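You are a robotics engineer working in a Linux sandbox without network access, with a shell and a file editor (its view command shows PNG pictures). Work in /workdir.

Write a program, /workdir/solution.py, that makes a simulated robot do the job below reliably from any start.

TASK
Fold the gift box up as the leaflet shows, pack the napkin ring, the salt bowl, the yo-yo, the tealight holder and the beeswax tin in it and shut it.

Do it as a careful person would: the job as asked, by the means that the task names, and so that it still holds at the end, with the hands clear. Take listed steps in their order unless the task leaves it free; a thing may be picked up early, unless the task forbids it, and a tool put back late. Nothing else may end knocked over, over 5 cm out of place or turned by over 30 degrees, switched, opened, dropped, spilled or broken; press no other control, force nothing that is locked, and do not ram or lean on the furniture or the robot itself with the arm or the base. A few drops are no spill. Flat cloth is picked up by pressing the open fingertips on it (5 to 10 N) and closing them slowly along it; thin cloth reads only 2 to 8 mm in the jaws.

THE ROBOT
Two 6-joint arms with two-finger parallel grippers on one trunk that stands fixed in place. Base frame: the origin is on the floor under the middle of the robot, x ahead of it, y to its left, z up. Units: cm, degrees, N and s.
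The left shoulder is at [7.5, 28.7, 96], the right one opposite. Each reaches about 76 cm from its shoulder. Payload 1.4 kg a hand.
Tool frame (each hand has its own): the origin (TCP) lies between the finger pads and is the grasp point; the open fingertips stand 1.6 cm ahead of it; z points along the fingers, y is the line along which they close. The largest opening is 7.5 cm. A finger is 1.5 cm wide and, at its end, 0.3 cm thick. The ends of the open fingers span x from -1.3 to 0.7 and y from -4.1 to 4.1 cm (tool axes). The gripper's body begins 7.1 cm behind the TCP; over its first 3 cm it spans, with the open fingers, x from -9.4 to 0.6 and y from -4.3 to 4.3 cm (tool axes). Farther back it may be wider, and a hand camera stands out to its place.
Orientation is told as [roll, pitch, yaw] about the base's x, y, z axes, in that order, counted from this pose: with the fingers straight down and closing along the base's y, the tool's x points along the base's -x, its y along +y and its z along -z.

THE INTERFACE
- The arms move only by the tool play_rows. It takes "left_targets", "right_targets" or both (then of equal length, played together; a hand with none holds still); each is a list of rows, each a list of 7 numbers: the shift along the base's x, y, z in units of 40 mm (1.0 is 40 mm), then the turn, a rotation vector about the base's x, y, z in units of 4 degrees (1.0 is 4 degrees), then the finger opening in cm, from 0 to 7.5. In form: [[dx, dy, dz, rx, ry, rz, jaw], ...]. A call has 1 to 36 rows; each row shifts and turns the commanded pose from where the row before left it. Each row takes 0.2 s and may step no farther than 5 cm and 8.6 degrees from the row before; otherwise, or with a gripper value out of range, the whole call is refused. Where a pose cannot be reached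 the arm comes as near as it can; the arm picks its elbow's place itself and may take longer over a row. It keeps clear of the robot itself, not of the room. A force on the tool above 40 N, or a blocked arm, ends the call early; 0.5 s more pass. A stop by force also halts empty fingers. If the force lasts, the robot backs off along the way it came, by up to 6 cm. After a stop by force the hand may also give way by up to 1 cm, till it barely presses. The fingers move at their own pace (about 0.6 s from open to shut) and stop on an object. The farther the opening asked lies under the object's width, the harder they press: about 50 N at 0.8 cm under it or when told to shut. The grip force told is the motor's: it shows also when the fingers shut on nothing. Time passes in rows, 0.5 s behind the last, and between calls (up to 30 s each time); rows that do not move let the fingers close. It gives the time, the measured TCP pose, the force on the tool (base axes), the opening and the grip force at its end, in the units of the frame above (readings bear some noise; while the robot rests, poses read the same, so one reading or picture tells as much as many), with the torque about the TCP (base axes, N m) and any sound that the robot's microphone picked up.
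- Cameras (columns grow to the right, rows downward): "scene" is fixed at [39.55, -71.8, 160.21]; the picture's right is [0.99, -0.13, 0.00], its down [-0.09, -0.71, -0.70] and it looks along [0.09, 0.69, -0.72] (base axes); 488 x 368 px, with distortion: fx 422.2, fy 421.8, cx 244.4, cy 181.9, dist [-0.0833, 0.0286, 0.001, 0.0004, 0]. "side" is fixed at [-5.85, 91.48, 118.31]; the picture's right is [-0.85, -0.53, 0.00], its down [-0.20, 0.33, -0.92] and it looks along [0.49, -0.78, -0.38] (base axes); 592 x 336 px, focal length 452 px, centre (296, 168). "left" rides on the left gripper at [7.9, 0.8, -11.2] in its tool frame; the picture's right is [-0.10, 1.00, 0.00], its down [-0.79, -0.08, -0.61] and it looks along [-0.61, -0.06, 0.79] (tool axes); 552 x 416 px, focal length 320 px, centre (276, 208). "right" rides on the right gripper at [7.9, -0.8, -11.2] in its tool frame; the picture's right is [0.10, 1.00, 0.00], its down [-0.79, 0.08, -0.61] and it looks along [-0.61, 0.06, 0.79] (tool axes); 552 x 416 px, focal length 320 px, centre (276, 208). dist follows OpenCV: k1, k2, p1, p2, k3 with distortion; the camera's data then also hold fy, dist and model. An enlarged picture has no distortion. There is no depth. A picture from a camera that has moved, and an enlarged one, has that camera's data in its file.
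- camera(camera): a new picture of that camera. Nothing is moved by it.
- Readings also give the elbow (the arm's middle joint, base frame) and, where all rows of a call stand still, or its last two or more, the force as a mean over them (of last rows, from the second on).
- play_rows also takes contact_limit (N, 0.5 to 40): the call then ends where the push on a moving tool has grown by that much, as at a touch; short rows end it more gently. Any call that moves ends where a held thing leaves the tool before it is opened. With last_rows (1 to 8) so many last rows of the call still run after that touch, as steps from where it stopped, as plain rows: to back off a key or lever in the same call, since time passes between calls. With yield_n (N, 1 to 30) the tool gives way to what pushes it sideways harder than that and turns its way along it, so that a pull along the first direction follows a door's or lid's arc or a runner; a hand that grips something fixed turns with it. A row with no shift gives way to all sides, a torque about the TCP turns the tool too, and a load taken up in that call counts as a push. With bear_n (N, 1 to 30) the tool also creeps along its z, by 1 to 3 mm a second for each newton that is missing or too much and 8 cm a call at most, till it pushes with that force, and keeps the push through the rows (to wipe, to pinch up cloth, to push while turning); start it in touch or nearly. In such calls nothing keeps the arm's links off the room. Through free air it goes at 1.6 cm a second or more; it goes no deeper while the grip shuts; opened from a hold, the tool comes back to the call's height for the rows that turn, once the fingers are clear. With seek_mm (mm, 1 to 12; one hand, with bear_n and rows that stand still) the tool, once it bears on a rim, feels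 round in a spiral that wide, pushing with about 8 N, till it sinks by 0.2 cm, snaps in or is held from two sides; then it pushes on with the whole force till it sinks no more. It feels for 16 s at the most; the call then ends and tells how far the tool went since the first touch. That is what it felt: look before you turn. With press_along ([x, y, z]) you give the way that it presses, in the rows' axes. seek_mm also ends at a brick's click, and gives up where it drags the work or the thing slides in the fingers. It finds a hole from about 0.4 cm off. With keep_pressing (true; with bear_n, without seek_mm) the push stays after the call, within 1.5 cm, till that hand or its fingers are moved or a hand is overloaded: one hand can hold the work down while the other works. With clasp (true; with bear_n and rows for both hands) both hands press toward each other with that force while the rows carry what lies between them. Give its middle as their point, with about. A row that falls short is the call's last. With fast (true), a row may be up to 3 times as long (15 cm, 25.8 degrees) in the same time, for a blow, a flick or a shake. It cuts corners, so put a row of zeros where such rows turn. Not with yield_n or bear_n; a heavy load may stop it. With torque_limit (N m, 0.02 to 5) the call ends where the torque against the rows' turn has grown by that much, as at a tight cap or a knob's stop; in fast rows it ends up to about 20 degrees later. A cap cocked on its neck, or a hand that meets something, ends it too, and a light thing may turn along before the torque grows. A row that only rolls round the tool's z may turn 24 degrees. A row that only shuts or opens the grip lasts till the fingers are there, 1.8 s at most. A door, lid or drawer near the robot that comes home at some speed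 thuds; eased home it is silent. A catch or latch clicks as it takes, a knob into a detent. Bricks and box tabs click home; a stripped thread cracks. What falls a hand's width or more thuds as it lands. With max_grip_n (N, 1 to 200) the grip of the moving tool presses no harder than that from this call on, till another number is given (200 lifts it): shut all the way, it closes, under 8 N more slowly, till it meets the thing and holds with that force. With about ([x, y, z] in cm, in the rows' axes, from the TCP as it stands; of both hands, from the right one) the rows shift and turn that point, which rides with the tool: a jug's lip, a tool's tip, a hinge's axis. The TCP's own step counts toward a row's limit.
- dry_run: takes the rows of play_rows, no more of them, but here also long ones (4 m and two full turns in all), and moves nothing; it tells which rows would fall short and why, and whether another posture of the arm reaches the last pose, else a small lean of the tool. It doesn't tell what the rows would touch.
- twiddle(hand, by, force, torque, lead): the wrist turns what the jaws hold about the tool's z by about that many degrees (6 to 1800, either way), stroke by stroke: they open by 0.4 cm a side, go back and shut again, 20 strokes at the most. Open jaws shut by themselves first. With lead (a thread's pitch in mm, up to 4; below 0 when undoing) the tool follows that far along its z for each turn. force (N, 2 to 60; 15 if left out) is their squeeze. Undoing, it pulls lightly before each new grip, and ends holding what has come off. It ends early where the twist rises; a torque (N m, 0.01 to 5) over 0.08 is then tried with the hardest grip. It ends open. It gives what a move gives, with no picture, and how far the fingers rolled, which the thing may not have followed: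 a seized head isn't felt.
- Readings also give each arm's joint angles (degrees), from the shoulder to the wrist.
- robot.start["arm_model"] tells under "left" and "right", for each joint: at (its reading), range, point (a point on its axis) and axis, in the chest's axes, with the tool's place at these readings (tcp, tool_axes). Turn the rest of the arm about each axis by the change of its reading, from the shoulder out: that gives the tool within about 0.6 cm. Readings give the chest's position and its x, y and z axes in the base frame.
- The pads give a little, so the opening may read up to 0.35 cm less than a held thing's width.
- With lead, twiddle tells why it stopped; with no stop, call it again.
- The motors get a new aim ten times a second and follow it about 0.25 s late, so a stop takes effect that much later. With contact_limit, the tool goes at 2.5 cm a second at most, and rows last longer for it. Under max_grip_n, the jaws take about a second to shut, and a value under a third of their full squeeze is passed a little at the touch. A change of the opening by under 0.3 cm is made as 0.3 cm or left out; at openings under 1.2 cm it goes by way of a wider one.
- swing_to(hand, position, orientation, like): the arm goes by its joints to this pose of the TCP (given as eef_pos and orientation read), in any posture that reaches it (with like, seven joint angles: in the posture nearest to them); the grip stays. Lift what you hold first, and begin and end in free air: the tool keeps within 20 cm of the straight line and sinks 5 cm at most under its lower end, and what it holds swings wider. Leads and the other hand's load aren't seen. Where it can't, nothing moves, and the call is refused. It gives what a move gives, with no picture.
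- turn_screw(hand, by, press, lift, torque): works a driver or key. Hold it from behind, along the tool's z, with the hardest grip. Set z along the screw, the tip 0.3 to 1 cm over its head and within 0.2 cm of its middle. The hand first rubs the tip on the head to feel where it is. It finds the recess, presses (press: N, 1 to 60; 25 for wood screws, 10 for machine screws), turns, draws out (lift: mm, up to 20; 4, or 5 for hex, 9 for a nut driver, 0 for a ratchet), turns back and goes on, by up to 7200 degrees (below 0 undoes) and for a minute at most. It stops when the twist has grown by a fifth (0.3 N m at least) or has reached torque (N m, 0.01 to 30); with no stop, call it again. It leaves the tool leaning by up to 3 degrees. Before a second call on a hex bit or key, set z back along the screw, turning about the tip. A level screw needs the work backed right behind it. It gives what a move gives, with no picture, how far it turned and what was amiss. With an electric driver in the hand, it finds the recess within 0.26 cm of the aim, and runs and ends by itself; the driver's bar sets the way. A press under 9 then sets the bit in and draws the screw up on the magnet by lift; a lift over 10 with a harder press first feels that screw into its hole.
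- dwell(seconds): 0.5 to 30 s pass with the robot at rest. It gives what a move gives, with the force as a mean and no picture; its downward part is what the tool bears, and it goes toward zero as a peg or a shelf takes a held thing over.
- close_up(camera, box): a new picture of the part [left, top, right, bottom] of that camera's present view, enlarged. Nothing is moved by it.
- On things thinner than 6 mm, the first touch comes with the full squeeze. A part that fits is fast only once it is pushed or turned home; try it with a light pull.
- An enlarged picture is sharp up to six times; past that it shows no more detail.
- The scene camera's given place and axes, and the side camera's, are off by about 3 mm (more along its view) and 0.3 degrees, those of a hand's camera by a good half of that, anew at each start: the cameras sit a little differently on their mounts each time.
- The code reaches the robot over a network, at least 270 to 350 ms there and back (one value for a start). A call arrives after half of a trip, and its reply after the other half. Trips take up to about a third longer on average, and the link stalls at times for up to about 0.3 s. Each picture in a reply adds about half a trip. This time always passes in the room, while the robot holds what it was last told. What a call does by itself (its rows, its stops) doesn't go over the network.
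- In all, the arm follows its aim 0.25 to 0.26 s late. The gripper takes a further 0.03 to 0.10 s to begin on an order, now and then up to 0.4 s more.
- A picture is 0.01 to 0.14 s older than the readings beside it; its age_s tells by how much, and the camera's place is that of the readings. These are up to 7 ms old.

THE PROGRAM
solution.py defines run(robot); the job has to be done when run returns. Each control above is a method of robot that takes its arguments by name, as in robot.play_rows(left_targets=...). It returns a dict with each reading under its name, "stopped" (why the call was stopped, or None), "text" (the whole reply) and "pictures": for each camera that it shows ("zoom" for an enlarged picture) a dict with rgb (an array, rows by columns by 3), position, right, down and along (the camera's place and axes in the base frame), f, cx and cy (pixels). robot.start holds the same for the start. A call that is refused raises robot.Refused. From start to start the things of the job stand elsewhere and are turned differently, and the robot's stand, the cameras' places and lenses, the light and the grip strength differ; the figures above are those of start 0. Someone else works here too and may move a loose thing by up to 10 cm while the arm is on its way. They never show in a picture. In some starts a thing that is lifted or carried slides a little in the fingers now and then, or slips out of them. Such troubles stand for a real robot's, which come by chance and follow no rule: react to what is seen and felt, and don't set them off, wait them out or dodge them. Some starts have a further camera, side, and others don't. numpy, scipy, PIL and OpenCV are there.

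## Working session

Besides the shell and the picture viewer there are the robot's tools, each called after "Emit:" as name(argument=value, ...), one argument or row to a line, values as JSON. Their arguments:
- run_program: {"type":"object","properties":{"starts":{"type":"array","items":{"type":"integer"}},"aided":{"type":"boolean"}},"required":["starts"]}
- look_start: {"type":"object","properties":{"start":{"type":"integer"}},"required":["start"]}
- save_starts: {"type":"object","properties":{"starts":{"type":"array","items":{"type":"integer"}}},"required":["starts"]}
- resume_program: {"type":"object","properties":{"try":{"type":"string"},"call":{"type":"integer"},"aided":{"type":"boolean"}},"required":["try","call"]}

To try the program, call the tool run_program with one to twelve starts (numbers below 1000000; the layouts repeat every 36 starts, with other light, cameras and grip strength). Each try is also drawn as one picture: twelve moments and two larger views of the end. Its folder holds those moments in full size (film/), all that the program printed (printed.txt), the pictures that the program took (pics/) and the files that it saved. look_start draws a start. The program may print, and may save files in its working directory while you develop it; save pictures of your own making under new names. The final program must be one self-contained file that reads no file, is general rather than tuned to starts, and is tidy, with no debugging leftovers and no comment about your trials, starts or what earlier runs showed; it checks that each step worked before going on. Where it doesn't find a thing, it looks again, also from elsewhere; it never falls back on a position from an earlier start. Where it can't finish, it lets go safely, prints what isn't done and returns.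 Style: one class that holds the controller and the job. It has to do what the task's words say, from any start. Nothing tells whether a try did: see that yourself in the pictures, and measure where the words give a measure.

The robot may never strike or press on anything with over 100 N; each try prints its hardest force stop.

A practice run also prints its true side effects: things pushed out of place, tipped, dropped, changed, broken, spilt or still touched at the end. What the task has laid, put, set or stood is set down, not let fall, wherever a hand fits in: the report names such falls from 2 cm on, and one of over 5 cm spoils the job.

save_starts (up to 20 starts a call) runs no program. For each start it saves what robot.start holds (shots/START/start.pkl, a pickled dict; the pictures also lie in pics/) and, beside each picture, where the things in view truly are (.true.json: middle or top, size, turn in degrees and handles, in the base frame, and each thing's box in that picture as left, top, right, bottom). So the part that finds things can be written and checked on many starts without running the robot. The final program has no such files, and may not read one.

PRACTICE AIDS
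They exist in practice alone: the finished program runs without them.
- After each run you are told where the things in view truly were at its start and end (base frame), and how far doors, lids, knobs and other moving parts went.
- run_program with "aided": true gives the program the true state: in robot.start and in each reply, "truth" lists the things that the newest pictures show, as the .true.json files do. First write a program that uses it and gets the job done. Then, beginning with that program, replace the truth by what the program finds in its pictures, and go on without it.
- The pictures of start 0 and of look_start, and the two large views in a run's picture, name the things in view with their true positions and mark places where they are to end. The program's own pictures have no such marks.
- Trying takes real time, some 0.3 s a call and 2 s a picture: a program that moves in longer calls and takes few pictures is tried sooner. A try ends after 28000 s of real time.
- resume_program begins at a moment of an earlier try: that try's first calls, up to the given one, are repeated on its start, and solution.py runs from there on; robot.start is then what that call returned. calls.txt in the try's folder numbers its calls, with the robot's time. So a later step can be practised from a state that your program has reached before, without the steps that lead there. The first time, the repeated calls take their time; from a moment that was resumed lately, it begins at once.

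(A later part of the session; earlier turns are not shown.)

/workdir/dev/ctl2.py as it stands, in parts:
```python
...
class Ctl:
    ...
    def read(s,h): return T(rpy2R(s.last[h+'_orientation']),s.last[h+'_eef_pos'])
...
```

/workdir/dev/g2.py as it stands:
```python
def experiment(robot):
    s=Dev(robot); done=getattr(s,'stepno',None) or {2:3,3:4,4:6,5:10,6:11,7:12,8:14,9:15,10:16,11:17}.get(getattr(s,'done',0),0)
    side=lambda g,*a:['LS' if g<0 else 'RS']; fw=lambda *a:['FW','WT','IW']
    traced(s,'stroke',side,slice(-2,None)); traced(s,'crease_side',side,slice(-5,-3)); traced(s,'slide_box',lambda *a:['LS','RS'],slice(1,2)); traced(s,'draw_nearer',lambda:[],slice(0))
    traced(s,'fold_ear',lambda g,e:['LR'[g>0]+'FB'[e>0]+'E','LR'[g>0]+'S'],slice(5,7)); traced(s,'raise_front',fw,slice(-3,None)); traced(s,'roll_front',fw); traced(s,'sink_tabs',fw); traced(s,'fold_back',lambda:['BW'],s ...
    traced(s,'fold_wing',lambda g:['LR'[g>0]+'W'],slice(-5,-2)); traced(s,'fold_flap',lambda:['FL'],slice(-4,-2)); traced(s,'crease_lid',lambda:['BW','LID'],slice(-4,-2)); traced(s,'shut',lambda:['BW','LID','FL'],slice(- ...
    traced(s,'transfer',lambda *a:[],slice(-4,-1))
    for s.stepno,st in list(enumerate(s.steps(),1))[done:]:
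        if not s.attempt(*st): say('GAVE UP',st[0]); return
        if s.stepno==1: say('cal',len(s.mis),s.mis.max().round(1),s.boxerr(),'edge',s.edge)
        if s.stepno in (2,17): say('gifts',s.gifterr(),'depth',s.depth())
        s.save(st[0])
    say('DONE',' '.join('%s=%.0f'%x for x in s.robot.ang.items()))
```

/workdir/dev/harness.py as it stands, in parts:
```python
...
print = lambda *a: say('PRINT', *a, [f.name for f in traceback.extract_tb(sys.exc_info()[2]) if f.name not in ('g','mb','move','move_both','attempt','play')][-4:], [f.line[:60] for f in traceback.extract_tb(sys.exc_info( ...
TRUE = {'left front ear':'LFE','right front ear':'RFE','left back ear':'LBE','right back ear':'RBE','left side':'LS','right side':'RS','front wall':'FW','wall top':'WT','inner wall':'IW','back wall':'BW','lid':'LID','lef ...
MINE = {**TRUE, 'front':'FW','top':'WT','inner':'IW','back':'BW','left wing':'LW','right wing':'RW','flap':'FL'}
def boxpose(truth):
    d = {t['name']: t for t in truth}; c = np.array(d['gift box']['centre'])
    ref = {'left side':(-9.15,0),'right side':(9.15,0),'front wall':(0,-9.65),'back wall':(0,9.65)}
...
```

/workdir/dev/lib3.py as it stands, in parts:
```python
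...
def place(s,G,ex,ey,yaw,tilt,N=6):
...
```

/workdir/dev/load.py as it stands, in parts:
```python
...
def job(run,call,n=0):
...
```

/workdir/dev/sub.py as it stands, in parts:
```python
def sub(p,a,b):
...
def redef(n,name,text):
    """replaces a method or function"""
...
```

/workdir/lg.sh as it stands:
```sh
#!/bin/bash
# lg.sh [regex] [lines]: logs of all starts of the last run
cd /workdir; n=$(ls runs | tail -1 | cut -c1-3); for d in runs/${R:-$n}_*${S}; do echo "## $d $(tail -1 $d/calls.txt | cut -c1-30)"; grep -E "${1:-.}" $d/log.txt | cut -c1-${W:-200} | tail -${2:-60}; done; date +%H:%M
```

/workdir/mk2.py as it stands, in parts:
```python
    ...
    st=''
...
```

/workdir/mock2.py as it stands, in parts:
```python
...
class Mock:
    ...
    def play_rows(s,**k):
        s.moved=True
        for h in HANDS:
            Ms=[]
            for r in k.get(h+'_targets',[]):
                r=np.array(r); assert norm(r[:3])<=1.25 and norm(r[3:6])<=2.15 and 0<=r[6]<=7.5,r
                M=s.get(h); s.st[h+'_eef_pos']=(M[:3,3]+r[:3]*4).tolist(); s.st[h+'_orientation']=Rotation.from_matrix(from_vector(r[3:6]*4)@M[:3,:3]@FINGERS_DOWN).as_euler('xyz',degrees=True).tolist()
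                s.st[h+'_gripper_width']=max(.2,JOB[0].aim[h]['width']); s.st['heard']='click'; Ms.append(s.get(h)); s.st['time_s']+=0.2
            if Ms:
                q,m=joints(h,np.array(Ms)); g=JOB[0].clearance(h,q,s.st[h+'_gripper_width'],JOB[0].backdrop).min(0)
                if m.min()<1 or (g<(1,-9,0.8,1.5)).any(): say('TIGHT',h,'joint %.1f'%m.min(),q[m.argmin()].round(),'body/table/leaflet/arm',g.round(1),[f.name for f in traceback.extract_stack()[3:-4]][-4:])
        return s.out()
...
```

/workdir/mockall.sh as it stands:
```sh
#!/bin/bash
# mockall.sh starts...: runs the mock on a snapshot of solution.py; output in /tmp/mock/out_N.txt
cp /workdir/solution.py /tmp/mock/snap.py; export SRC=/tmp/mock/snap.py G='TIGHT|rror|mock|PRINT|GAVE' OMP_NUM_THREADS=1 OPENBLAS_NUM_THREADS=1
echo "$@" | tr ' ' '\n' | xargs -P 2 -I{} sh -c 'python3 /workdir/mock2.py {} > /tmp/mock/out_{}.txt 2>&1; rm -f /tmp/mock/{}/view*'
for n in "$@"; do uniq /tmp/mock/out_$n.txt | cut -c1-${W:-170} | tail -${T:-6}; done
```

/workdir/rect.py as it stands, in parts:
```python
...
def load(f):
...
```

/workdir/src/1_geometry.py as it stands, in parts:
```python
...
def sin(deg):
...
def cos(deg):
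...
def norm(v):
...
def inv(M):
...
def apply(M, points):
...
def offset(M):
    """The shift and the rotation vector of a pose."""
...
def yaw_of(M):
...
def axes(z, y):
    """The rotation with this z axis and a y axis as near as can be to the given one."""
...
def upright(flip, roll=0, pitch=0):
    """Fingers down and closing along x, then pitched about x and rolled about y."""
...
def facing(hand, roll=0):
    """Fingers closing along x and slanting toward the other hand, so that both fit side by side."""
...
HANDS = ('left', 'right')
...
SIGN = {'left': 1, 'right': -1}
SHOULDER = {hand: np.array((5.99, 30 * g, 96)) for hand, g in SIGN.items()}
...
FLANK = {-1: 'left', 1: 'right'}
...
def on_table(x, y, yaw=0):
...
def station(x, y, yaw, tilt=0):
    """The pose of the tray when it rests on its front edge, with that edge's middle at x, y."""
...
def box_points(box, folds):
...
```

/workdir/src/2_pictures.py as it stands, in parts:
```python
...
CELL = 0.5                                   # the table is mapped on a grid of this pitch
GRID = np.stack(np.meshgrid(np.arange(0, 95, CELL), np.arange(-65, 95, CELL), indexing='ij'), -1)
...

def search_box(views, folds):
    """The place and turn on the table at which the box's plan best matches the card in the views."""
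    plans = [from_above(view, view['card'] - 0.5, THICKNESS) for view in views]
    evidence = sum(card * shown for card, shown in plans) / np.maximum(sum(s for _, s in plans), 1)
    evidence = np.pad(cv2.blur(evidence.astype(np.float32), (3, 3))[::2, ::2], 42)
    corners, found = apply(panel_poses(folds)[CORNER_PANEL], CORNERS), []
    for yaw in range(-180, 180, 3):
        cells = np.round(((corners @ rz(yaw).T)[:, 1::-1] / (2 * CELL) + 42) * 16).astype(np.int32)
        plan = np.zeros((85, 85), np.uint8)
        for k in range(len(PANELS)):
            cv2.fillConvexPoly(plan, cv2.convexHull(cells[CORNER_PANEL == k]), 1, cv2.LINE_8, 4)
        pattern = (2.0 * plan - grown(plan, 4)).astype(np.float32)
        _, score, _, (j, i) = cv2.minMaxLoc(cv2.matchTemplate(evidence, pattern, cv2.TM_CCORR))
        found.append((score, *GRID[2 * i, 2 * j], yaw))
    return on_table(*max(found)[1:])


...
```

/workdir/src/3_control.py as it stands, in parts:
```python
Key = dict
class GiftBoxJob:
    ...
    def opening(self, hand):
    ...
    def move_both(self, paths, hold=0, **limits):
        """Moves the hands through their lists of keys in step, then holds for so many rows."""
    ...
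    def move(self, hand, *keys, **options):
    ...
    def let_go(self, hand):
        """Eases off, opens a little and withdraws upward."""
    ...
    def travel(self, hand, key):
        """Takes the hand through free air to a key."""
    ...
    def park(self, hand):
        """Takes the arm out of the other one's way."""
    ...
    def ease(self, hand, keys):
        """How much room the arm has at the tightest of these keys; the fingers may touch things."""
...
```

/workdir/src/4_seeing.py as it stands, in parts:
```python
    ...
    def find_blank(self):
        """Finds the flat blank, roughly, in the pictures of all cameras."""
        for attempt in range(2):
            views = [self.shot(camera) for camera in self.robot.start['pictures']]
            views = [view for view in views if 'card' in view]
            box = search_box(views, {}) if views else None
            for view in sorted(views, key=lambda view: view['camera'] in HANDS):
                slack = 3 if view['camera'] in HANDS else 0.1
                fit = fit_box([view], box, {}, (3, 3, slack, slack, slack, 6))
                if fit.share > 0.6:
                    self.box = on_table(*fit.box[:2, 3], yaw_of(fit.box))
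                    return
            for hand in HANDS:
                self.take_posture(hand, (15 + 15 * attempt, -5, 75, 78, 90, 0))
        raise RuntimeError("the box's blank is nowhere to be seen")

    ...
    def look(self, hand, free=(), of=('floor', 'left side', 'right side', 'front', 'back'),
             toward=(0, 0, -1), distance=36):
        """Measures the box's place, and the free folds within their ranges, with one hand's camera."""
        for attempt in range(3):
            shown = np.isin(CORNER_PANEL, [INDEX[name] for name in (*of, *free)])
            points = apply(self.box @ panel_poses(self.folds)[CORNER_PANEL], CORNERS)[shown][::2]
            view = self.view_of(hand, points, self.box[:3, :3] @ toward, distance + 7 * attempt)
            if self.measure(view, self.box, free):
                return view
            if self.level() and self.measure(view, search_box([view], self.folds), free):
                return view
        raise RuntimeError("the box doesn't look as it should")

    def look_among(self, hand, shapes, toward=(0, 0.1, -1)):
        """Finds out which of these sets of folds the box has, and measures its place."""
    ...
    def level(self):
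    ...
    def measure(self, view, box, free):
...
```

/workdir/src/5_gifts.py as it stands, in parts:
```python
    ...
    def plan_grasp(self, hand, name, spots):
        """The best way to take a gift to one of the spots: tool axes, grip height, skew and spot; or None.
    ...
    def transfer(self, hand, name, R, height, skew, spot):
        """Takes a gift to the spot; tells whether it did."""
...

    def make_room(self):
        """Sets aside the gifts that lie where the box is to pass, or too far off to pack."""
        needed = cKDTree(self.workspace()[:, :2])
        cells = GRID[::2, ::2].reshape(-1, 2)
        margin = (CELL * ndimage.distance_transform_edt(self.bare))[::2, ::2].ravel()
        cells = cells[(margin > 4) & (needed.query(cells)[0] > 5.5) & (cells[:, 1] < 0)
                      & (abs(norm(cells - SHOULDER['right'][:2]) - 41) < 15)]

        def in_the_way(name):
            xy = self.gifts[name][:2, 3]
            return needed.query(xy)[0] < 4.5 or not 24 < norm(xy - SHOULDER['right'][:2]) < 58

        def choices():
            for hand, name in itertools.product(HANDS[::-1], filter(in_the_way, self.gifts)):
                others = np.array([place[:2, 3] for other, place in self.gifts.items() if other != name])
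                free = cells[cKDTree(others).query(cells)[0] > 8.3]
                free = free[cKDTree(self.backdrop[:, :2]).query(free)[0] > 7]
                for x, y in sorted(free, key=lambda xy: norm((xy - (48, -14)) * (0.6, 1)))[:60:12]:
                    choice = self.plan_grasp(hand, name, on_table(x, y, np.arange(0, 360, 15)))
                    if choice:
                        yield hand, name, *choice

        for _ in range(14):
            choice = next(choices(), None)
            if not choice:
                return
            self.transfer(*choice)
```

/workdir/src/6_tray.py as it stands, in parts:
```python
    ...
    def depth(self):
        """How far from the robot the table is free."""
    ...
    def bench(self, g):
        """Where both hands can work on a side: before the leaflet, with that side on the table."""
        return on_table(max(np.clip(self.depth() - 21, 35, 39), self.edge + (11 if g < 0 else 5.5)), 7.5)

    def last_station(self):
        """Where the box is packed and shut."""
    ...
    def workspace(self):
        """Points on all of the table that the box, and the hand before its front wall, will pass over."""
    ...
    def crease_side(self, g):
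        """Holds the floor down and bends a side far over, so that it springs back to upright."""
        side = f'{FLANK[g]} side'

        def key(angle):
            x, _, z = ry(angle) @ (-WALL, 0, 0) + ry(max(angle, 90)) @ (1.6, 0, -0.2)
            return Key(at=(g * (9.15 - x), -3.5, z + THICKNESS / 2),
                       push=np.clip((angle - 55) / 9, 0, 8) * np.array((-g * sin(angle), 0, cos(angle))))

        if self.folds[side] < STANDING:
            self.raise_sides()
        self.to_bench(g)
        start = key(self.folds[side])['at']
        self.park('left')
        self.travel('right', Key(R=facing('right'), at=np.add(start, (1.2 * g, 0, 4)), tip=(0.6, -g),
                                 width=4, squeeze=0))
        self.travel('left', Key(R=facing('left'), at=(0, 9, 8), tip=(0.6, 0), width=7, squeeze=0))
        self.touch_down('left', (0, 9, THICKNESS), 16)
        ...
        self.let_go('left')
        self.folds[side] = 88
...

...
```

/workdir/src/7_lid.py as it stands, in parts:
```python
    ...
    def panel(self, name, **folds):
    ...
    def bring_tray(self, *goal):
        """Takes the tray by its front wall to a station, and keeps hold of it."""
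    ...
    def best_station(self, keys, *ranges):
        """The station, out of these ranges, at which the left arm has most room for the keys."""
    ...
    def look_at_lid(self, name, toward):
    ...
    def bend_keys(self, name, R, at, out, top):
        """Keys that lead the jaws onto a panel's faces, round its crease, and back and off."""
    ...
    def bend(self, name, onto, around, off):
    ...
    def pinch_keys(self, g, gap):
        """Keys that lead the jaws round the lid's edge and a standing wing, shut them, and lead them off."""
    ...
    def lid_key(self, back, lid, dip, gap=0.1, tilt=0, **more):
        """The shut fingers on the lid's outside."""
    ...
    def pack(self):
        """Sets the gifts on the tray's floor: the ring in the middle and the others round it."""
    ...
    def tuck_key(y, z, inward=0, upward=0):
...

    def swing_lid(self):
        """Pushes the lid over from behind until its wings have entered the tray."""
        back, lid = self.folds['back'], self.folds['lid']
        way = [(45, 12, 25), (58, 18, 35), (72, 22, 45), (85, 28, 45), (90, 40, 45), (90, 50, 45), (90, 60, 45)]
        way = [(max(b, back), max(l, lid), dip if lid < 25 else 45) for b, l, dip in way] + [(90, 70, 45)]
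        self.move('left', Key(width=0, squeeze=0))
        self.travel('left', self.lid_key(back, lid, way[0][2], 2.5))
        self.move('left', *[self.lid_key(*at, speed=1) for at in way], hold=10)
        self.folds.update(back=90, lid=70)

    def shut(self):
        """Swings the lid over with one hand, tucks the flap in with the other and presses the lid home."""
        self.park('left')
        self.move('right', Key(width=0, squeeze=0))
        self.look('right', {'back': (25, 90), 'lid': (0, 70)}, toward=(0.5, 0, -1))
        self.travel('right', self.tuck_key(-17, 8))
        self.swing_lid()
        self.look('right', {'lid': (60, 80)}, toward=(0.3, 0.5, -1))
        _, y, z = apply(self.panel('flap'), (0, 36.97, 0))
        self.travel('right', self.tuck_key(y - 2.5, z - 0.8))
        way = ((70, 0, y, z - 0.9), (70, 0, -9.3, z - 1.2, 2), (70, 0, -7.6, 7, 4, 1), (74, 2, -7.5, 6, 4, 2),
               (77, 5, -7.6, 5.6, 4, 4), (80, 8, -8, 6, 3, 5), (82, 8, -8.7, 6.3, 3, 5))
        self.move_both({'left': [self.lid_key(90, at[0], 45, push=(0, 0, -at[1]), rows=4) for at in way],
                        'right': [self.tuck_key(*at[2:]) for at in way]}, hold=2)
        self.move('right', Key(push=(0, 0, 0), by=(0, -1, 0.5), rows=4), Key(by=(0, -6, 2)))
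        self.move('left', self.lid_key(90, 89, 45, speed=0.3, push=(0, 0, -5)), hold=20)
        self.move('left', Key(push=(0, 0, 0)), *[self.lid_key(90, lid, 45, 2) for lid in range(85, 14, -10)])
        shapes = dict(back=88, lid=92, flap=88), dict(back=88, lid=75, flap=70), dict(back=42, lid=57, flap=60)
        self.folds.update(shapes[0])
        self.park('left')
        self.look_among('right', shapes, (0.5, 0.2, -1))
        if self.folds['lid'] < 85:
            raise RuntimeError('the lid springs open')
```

```bash
cd /workdir && cat /tmp/mock/all.txt; W=200 ./lg.sh; ls runs/093_start28/pics | tail -8
```

```text
PRINT Trouble in packing the gifts: no gift can be reached ['pack'] []
GAVE UP packing the gifts
mock 20 calls 519 time 1482
TIGHT left joint -0.2 [ 9. 60. 59. 88. 89. 93.] body/table/leaflet/arm [15.6  6.  17.6 45.5] ['look_at_side', 'move', 'mb', 'move_both']
TIGHT left joint 12.4 [ 14.  62.  79.  42.  97. 106.] body/table/leaflet/arm [12.6 -9.4 15.6 43.1] ['stroke', 'move', 'mb', 'move_both']
TIGHT left joint 12.0 [ 14.  59.  83.  40.  97. 106.] body/table/leaflet/arm [11.6 -9.3 16.8 42.9] ['stroke', 'move', 'mb', 'move_both']
PRINT Trouble in creasing the right side: the right hand can't reach ['crease_side', 'travel'] ["self.travel('right', Key(R=facing('right'), at=np.add(start,"]
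GAVE UP creasing the right side
mock 35 calls 275 time 658
mock 27 calls 541 time 1547
TIGHT left joint 0.5 [  1.  58.  62.  88.  84. 103.] body/table/leaflet/arm [15.7 -5.7 13.  46.3] ['stroke', 'move', 'mb', 'move_both']
TIGHT left joint 0.5 [  1.  58.  62.  88.  84. 103.] body/table/leaflet/arm [15.7  6.5 17.5 46.3] ['look_at_side', 'move', 'mb', 'move_both']
mock 30 calls 532 time 1511
## runs/093_start28 537 1756.3 s play_rows
 look 521 r 0.99 (40.8,0.0,16) err-0.6,0.7,0.9 BW=37/39 LID=10/7
 part err-0.6,0.7,1.0 LID=7 LW=94 RW=92 l[ 0.  20.1 13.7] dR[0 0 0] w0.0 g35 F[ 1  1 -1]
[41.5, -0.5, 74.1] [36.8, 16.9, 85.5]
 part err-0.6,0.7,1.0 LID=10 LW=94 RW=92 l[-0.  15.6 16.2] dR[0 0 0] w0.0 g34 F[-1  0 -1]
[41.5, -0.5, 74.1] [37.8, 13.2, 87.4]
 part err-0.6,0.7,1.0 LID=12 LW=94 RW=92 l[ 0.1 10.7 17. ] dR[0 0 0] w0.0 g34 F[0 1 0]
[41.5, -0.5, 74.1] [38.9, 9.4, 88.1]
 part err-0.6,0.7,1.0 LID=21 LW=94 RW=92 l[ 0.2  5.6 16.5] dR[0 0 0] w0.0 g34 F[-2  2 -1]
[41.5, -0.5, 74.1] [39.9, 5.5, 87.6]
 part err-0.5,5.6,0.0 LID=18 LW=94 RW=92 l[ 0.   2.  14.6] dR[0 0 0] w0.0 g34 F[-2  1  1]
[42.8, -5.3, 74.1] [40.9, 1.2, 87.8]
 part err-0.4,7.7,-1.0 LID=17 LW=94 RW=92 l[-0.1  0.6 13.1] dR[1 0 0] w0.0 g34 F[-1  2  0]
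[43.4, -7.3, 74.1] [41.4, -0.7, 87.8]
 part err-0.3,9.7,-1.1 BW=90 LID=16 LW=94 RW=92 l[ 0.  -0.7 11.3] dR[1 0 0] w0.0 g35 F[-1  1  2]
[44.0, -9.2, 74.1] [41.9, -2.4, 87.8]
 part err-0.3,11.4,-1.1 BW=90 LID=14 RBE=92 RW=92 l[-0.  -1.6  9.4] dR[1 0 0] w0.0 g35 F[-1  2  2]
[44.5, -10.8, 74.1] [42.3, -3.7, 87.9]
Error KeyError() [('shut', 1771), ('swing_lid', 1762), ('move', 772), ('mb', 1931)]
21:14
592_scene.json
592_scene.png
594_scene.json
594_scene.png
596_scene.json
596_scene.png
599_scene.json
599_scene.png
```

```bash
cd /workdir && cat > /tmp/b.py <<'E'
exec(open('/workdir/dev/load.py').read())
s=job('091_start20',253); s.gifts={}
def crease(hand,g,along,roll,pitch=30):
    R=upright(SIGN[hand],roll,-pitch*SIGN[hand])
    return [Key(R=R,at=(g*12.5,along,7.5),tip=(0.6,g*SIGN[hand]),width=4),Key(at=(g*12.5,along,3)),Key(at=(g*6,along,1.5),push=(0,0,-8))]
def ear(g,e,roll=0,pitch=30):
    hand='left' if e>0 else 'right'; R=upright(SIGN[hand],roll,-pitch*SIGN[hand])
    return s.ease(hand,[Key(R=R,at=(g*(9.15-3.6*sin(a)),e*(9.33+3.6*cos(a)),z),tip=(-.6,0),width=0) for a,z in ((-50,7.5),(-50,2.5),(45,2.5),(150,2.5))])
def hold(hand,g,along,roll,pitch=30):
    R=upright(SIGN[hand],roll,-pitch*SIGN[hand])
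    return s.ease(hand,[Key(R=R,at=(9.6*g,along,7.5),tip=(.6,0),width=4),Key(at=(9.25*g,along,1),push=(0,0,-14))])
for x,y,yaw in ((39,7.5,0),(40.5,7.5,0),(42.5,7.5,0),(44,7.5,0),(42.5,3,0),(44,3,0),(44,0,0),(46,0,0),(48,0,0)):
    s.frame=s.box=on_table(x,y,yaw)
    print(x,y,yaw,'crease R',np.round([s.ease('right',crease('right',1,a,r)) for a,r in ((-3.5,0),(-3.5,-10),(-6,-10))],1),'L',np.round([s.ease('left',crease('left',1,3.5,0))],1),'ear',np.round([ear(1,-1),ear(1,1),ear(1,-1,-10),ear(1,1,-10),ear(-1,-1),ear(-1,1)],1),'hold',np.round([hold('left',1,6.5,6),hold('right',1,-6.5,6),hold('right',1,-6.5,0),hold('left',-1,6.5,-6),hold('right',-1,-6.5,-6)],1))
E
python3 /tmp/b.py
```

```text
39 7.5 0 crease R [5.9 5.5 6.7] L [6.4] ear [7.4 7.6 7.6 7.6 5.  4.8] hold [6.7 6.  6.  3.4 4.2]
40.5 7.5 0 crease R [3.4 5.5 6.7] L [6.4] ear [7.4 7.6 7.6 7.6 6.5 6.3] hold [6.7 3.1 6.  4.9 5.6]
42.5 7.5 0 crease R [-3.5  5.5  6.7] L [6.4] ear [5.3 7.6 7.6 7.6 7.4 7.5] hold [ 6.7 -3.8  4.5  6.   5.9]
44 7.5 0 crease R [-6.1  5.3  6.7] L [6.4] ear [1.  7.  7.6 7.6 7.4 7.5] hold [ 5.7 -6.5 -1.   6.   5.9]
42.5 3 0 crease R [4.  5.5 6.7] L [6.4] ear [7.4 7.6 7.6 7.6 7.4 7.5] hold [6.7 2.8 6.  6.  5.9]
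44 3 0 crease R [-2.3  5.5  6.7] L [6.4] ear [4.8 7.6 7.6 7.6 7.4 7.5] hold [ 5.8 -3.2  5.4  6.   5.9]
44 0 0 crease R [3.4 5.5 6.7] L [5.5] ear [6.1 7.6 7.6 7.6 7.4 7.5] hold [4.1 0.9 6.  6.  5.9]
46 0 0 crease R [-3.8  5.5  6.7] L [-3.8] ear [0.1 3.8 7.6 7.6 7.4 7.5] hold [-5.2 -5.2  3.1  6.   5.9]
48 0 0 crease R [-7.5  4.5  6.2] L [-7.5] ear [-5.6 -5.6  6.7  7.6  7.4  7.5] hold [-9.  -9.  -4.1  6.   5.9]
```

```bash
cd /workdir && cat > /tmp/e.py <<'E'
exec(open('/workdir/dev/sub.py').read())
sub(6,'''        return on_table(max(np.clip(self.depth() - 21, 35, 39), self.edge + (11 if g < 0 else 5.5)), 7.5)
''','''        x = max(np.clip(self.depth() - 21, 35, 39), self.edge + (11 if g < 0 else 5.5))
        return on_table(x, np.interp(x, (39, 43) if g > 0 else (42, 48), (7.5, 1)))
''')
sub(6,"Key(R=facing('right'), at=np.add(start, (1.2 * g, 0, 4))","Key(R=facing('right', -5 * (g > 0)), at=np.add(start, (1.2 * g, 0, 4))")
s=open('/workdir/src/5_gifts.py').read(); i=s.index("    def make_room(self):")
open('/workdir/src/5_gifts.py','w').write(s[:i]+'''    def make_room(self):
        """Sets aside the gifts that lie where the box is to pass, or too far off to pack.

        What only the left hand can reach, it sets down within reach of the right one.
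        """
        needed = {'right': cKDTree(self.workspace()[:, :2]), 'left': cKDTree(box_points(self.box, self.folds)[:, :2])}
        cells = GRID[::2, ::2].reshape(-1, 2)
        margin = (CELL * ndimage.distance_transform_edt(self.bare))[::2, ::2].ravel()
        cells = cells[(margin > 4) & (cKDTree(self.backdrop[:, :2]).query(cells)[0] > 7) & (cells[:, 1] < 0)
                      & (abs(norm(cells - SHOULDER['right'][:2]) - 41.5) < 15.5)]

        def in_the_way(name):
            xy = self.gifts[name][:2, 3]
            return needed['right'].query(xy)[0] < 4.5 or not 24 < norm(xy - SHOULDER['right'][:2]) < 59

        def choices():
            for hand, name in itertools.product(HANDS[::-1], filter(in_the_way, self.gifts)):
                others = np.array([place[:2, 3] for other, place in self.gifts.items() if other != name])
                free = cells[(cKDTree(others).query(cells)[0] > 8.3) & (needed[hand].query(cells)[0] > 5.5)]
                for x, y in sorted(free, key=lambda xy: norm((xy - (48, -12)) * (0.6, 1)))[:60:12]:
                    choice = self.plan_grasp(hand, name, on_table(x, y, np.arange(0, 360, 15)))
                    if choice:
                        yield hand, name, *choice

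        for _ in range(14):
            choice = next(choices(), None)
            if not choice:
                return
            self.transfer(*choice)
''')
sub(2,'''def search_box(views, folds):
    """The place and turn on the table at''','''def search_box(views, folds, yaws):
    """The place on the table, and the one of these turns, at''')
sub(2,"for yaw in range(-180, 180, 3):","for yaw in yaws:")
sub(4,"search_box(views, {})","search_box(views, {}, range(-180, 180, 3))")
sub(4,'''            if self.level() and self.measure(view, search_box([view], self.folds), free):
''','''            yaws = yaw_of(self.box) + np.arange(-39, 40, 3)
            if self.level() and self.measure(view, search_box([view], self.folds, yaws), free):
''')
redef(7,'fold_wing','''
    def pinch_wing(self, g, gap):
        """Pinches a standing wing nearly flat onto the lid; tells whether the jaws got that far."""
        onto, shut, off = self.pinch_keys(g, gap)
        self.travel('left', onto[0])
        self.move('left', *onto[1:], shut[0], Key(rows=4), *shut[1:3], max_grip_n=14)
        self.move('left', *shut[3:], hold=30, max_grip_n=28 if self.opening('left') < 4.6 else 14)
        flat = self.opening('left') < 2.1
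        self.move('left', *off)
        return flat

    def fold_wing(self, g):
        """Bends a wing up, then pinches it until it stays past the square."""
        wing, pinches = f'{FLANK[g]} wing', 0

        def bending():
            return self.bend_keys(wing, axes((0, -1, 0), (0, 0, -g)), (11.1 * g, 29.3, 0.15), (0, 5.5, 0), 143)

        keys = sum(bending(), [])[::3] + sum(self.pinch_keys(g, 1.6), [])
        self.bring_tray(*self.best_station(keys, (43, 41), (-9, -6), (36, 28, 20), range(8, 39, 6)))
        for _ in range(6):
            angle = self.look_at_lid(wing, (0, -0.8, -1))
            if angle > 91.5 - pinches or pinches > 2:
                return
            if angle < 72:
                self.bend(wing, *bending())
            else:
                pinches += self.pinch_wing(g, 1.5 - 0.25 * pinches)
            self.folds[wing] = 84
        raise RuntimeError(f'the {wing} springs back')
''')
redef(7,'swing_lid','''
    def swing_lid(self):
        """Pushes the lid over until its wings have entered the tray, which the right hand backs."""
        back, lid = self.folds['back'], self.folds['lid']
        way = [(45, 12, 25), (58, 18, 35), (72, 22, 45), (85, 28, 45), (90, 40, 45), (90, 50, 45), (90, 60, 45)]
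        way = [(max(b, back), max(l, lid), dip if lid < 25 else 45) for b, l, dip in way] + [(90, 70, 45)]
        self.travel('right', self.tuck_key(-15, 5))
        self.move('right', self.tuck_key(-13, 2.5), self.tuck_key(-10.3, 2.5))
        self.move('left', Key(width=0, squeeze=0))
        self.travel('left', self.lid_key(back, lid, way[0][2], 2.5))
        self.move('left', *[self.lid_key(*at, speed=1) for at in way], hold=15)
        self.move('right', self.tuck_key(-13, 2.5), self.tuck_key(-15, 5))
        self.folds.update(back=90, lid=68)

    def leave_lid(self):
        """Takes the left hand back along the lid's arc, so that a lid that isn't home can follow it."""
        self.move('left', Key(push=(0, 0, 0)),
                  *[self.lid_key(90, lid, 45, 2) for lid in np.arange(min(self.folds['lid'], 85), 14, -10)])
        self.park('left')
        self.look_among('right', [dict(back=88, lid=92, flap=88), dict(back=88, lid=75, flap=70),
                                  *[dict(back=45, lid=lid, flap=62) for lid in (20, 38, 56)]], (0.5, 0.2, -1))

    def tuck_flap(self):
        """Presses the flap in behind the front wall with one hand while the other brings the lid down."""
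        _, y, z = apply(self.panel('flap'), (0, 36.97, 0))
        self.travel('right', self.tuck_key(y - 2.5, z - 0.8))
        way = ((70, 0, y, z - 0.9), (70, 0, -9.3, z - 1.2, 2), (70, 0, -7.6, 7, 4, 1), (74, 2, -7.5, 6, 4, 2),
               (77, 5, -7.6, 5.6, 4, 4), (80, 8, -8, 6, 3, 5), (82, 8, -8.7, 6.3, 3, 5))
        self.move_both({'left': [self.lid_key(90, at[0], 45, push=(0, 0, -at[1]), rows=4) for at in way],
                        'right': [self.tuck_key(*at[2:]) for at in way]}, hold=2)
        self.move('right', Key(push=(0, 0, 0), by=(0, -1, 0.5), rows=4), Key(by=(0, -6, 2)))
        self.move('left', self.lid_key(90, 89, 45, speed=0.3, push=(0, 0, -5)), hold=20)
        self.folds.update(back=88, lid=92, flap=88)
''')
redef(7,'shut','''
    def shut(self):
        """Swings the lid over, tucks the flap in and presses the lid home."""
        self.park('left')
        self.move('right', Key(width=0, squeeze=0))
        self.look('right', {'back': (25, 90), 'lid': (0, 70)}, toward=(0.5, 0, -1))
        astray = norm(offset(inv(station(*self.last_station())) @ self.box) / (3, 3, 1, 1, 1, 8)) > 1
        if astray and self.folds['back'] + self.folds['lid'] < 115:
            self.bring_tray(*self.last_station(), 0)
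            self.let_go('right')
            self.look('right')
        self.swing_lid()
        self.look('right', {'lid': (20, 80)}, toward=(0.3, 0.5, -1))
        if self.folds['lid'] > 58:
            self.tuck_flap()
        self.leave_lid()
        if self.folds['lid'] < 85:
            raise RuntimeError('the lid springs open')
''')
E
python3 /tmp/e.py; python3 mk2.py g2; sed -i 's/(g<(1,-9,0.8,1.5))/(g<(1,-12,0.8,1.5))/; s/m.min()<1 or/m.min()<-1 or/' mock2.py; ./mockall.sh 20 35
```

```text
mock 20 calls 670 time 1828
PRINT Trouble in folding the back wall: the left hand can't reach ['fold_back', 'travel'] ["self.travel('left', Key(way[0], at=way[0]['at'] + (0, 0, 6),"]
GAVE UP folding the back wall
mock 35 calls 386 time 1045
```

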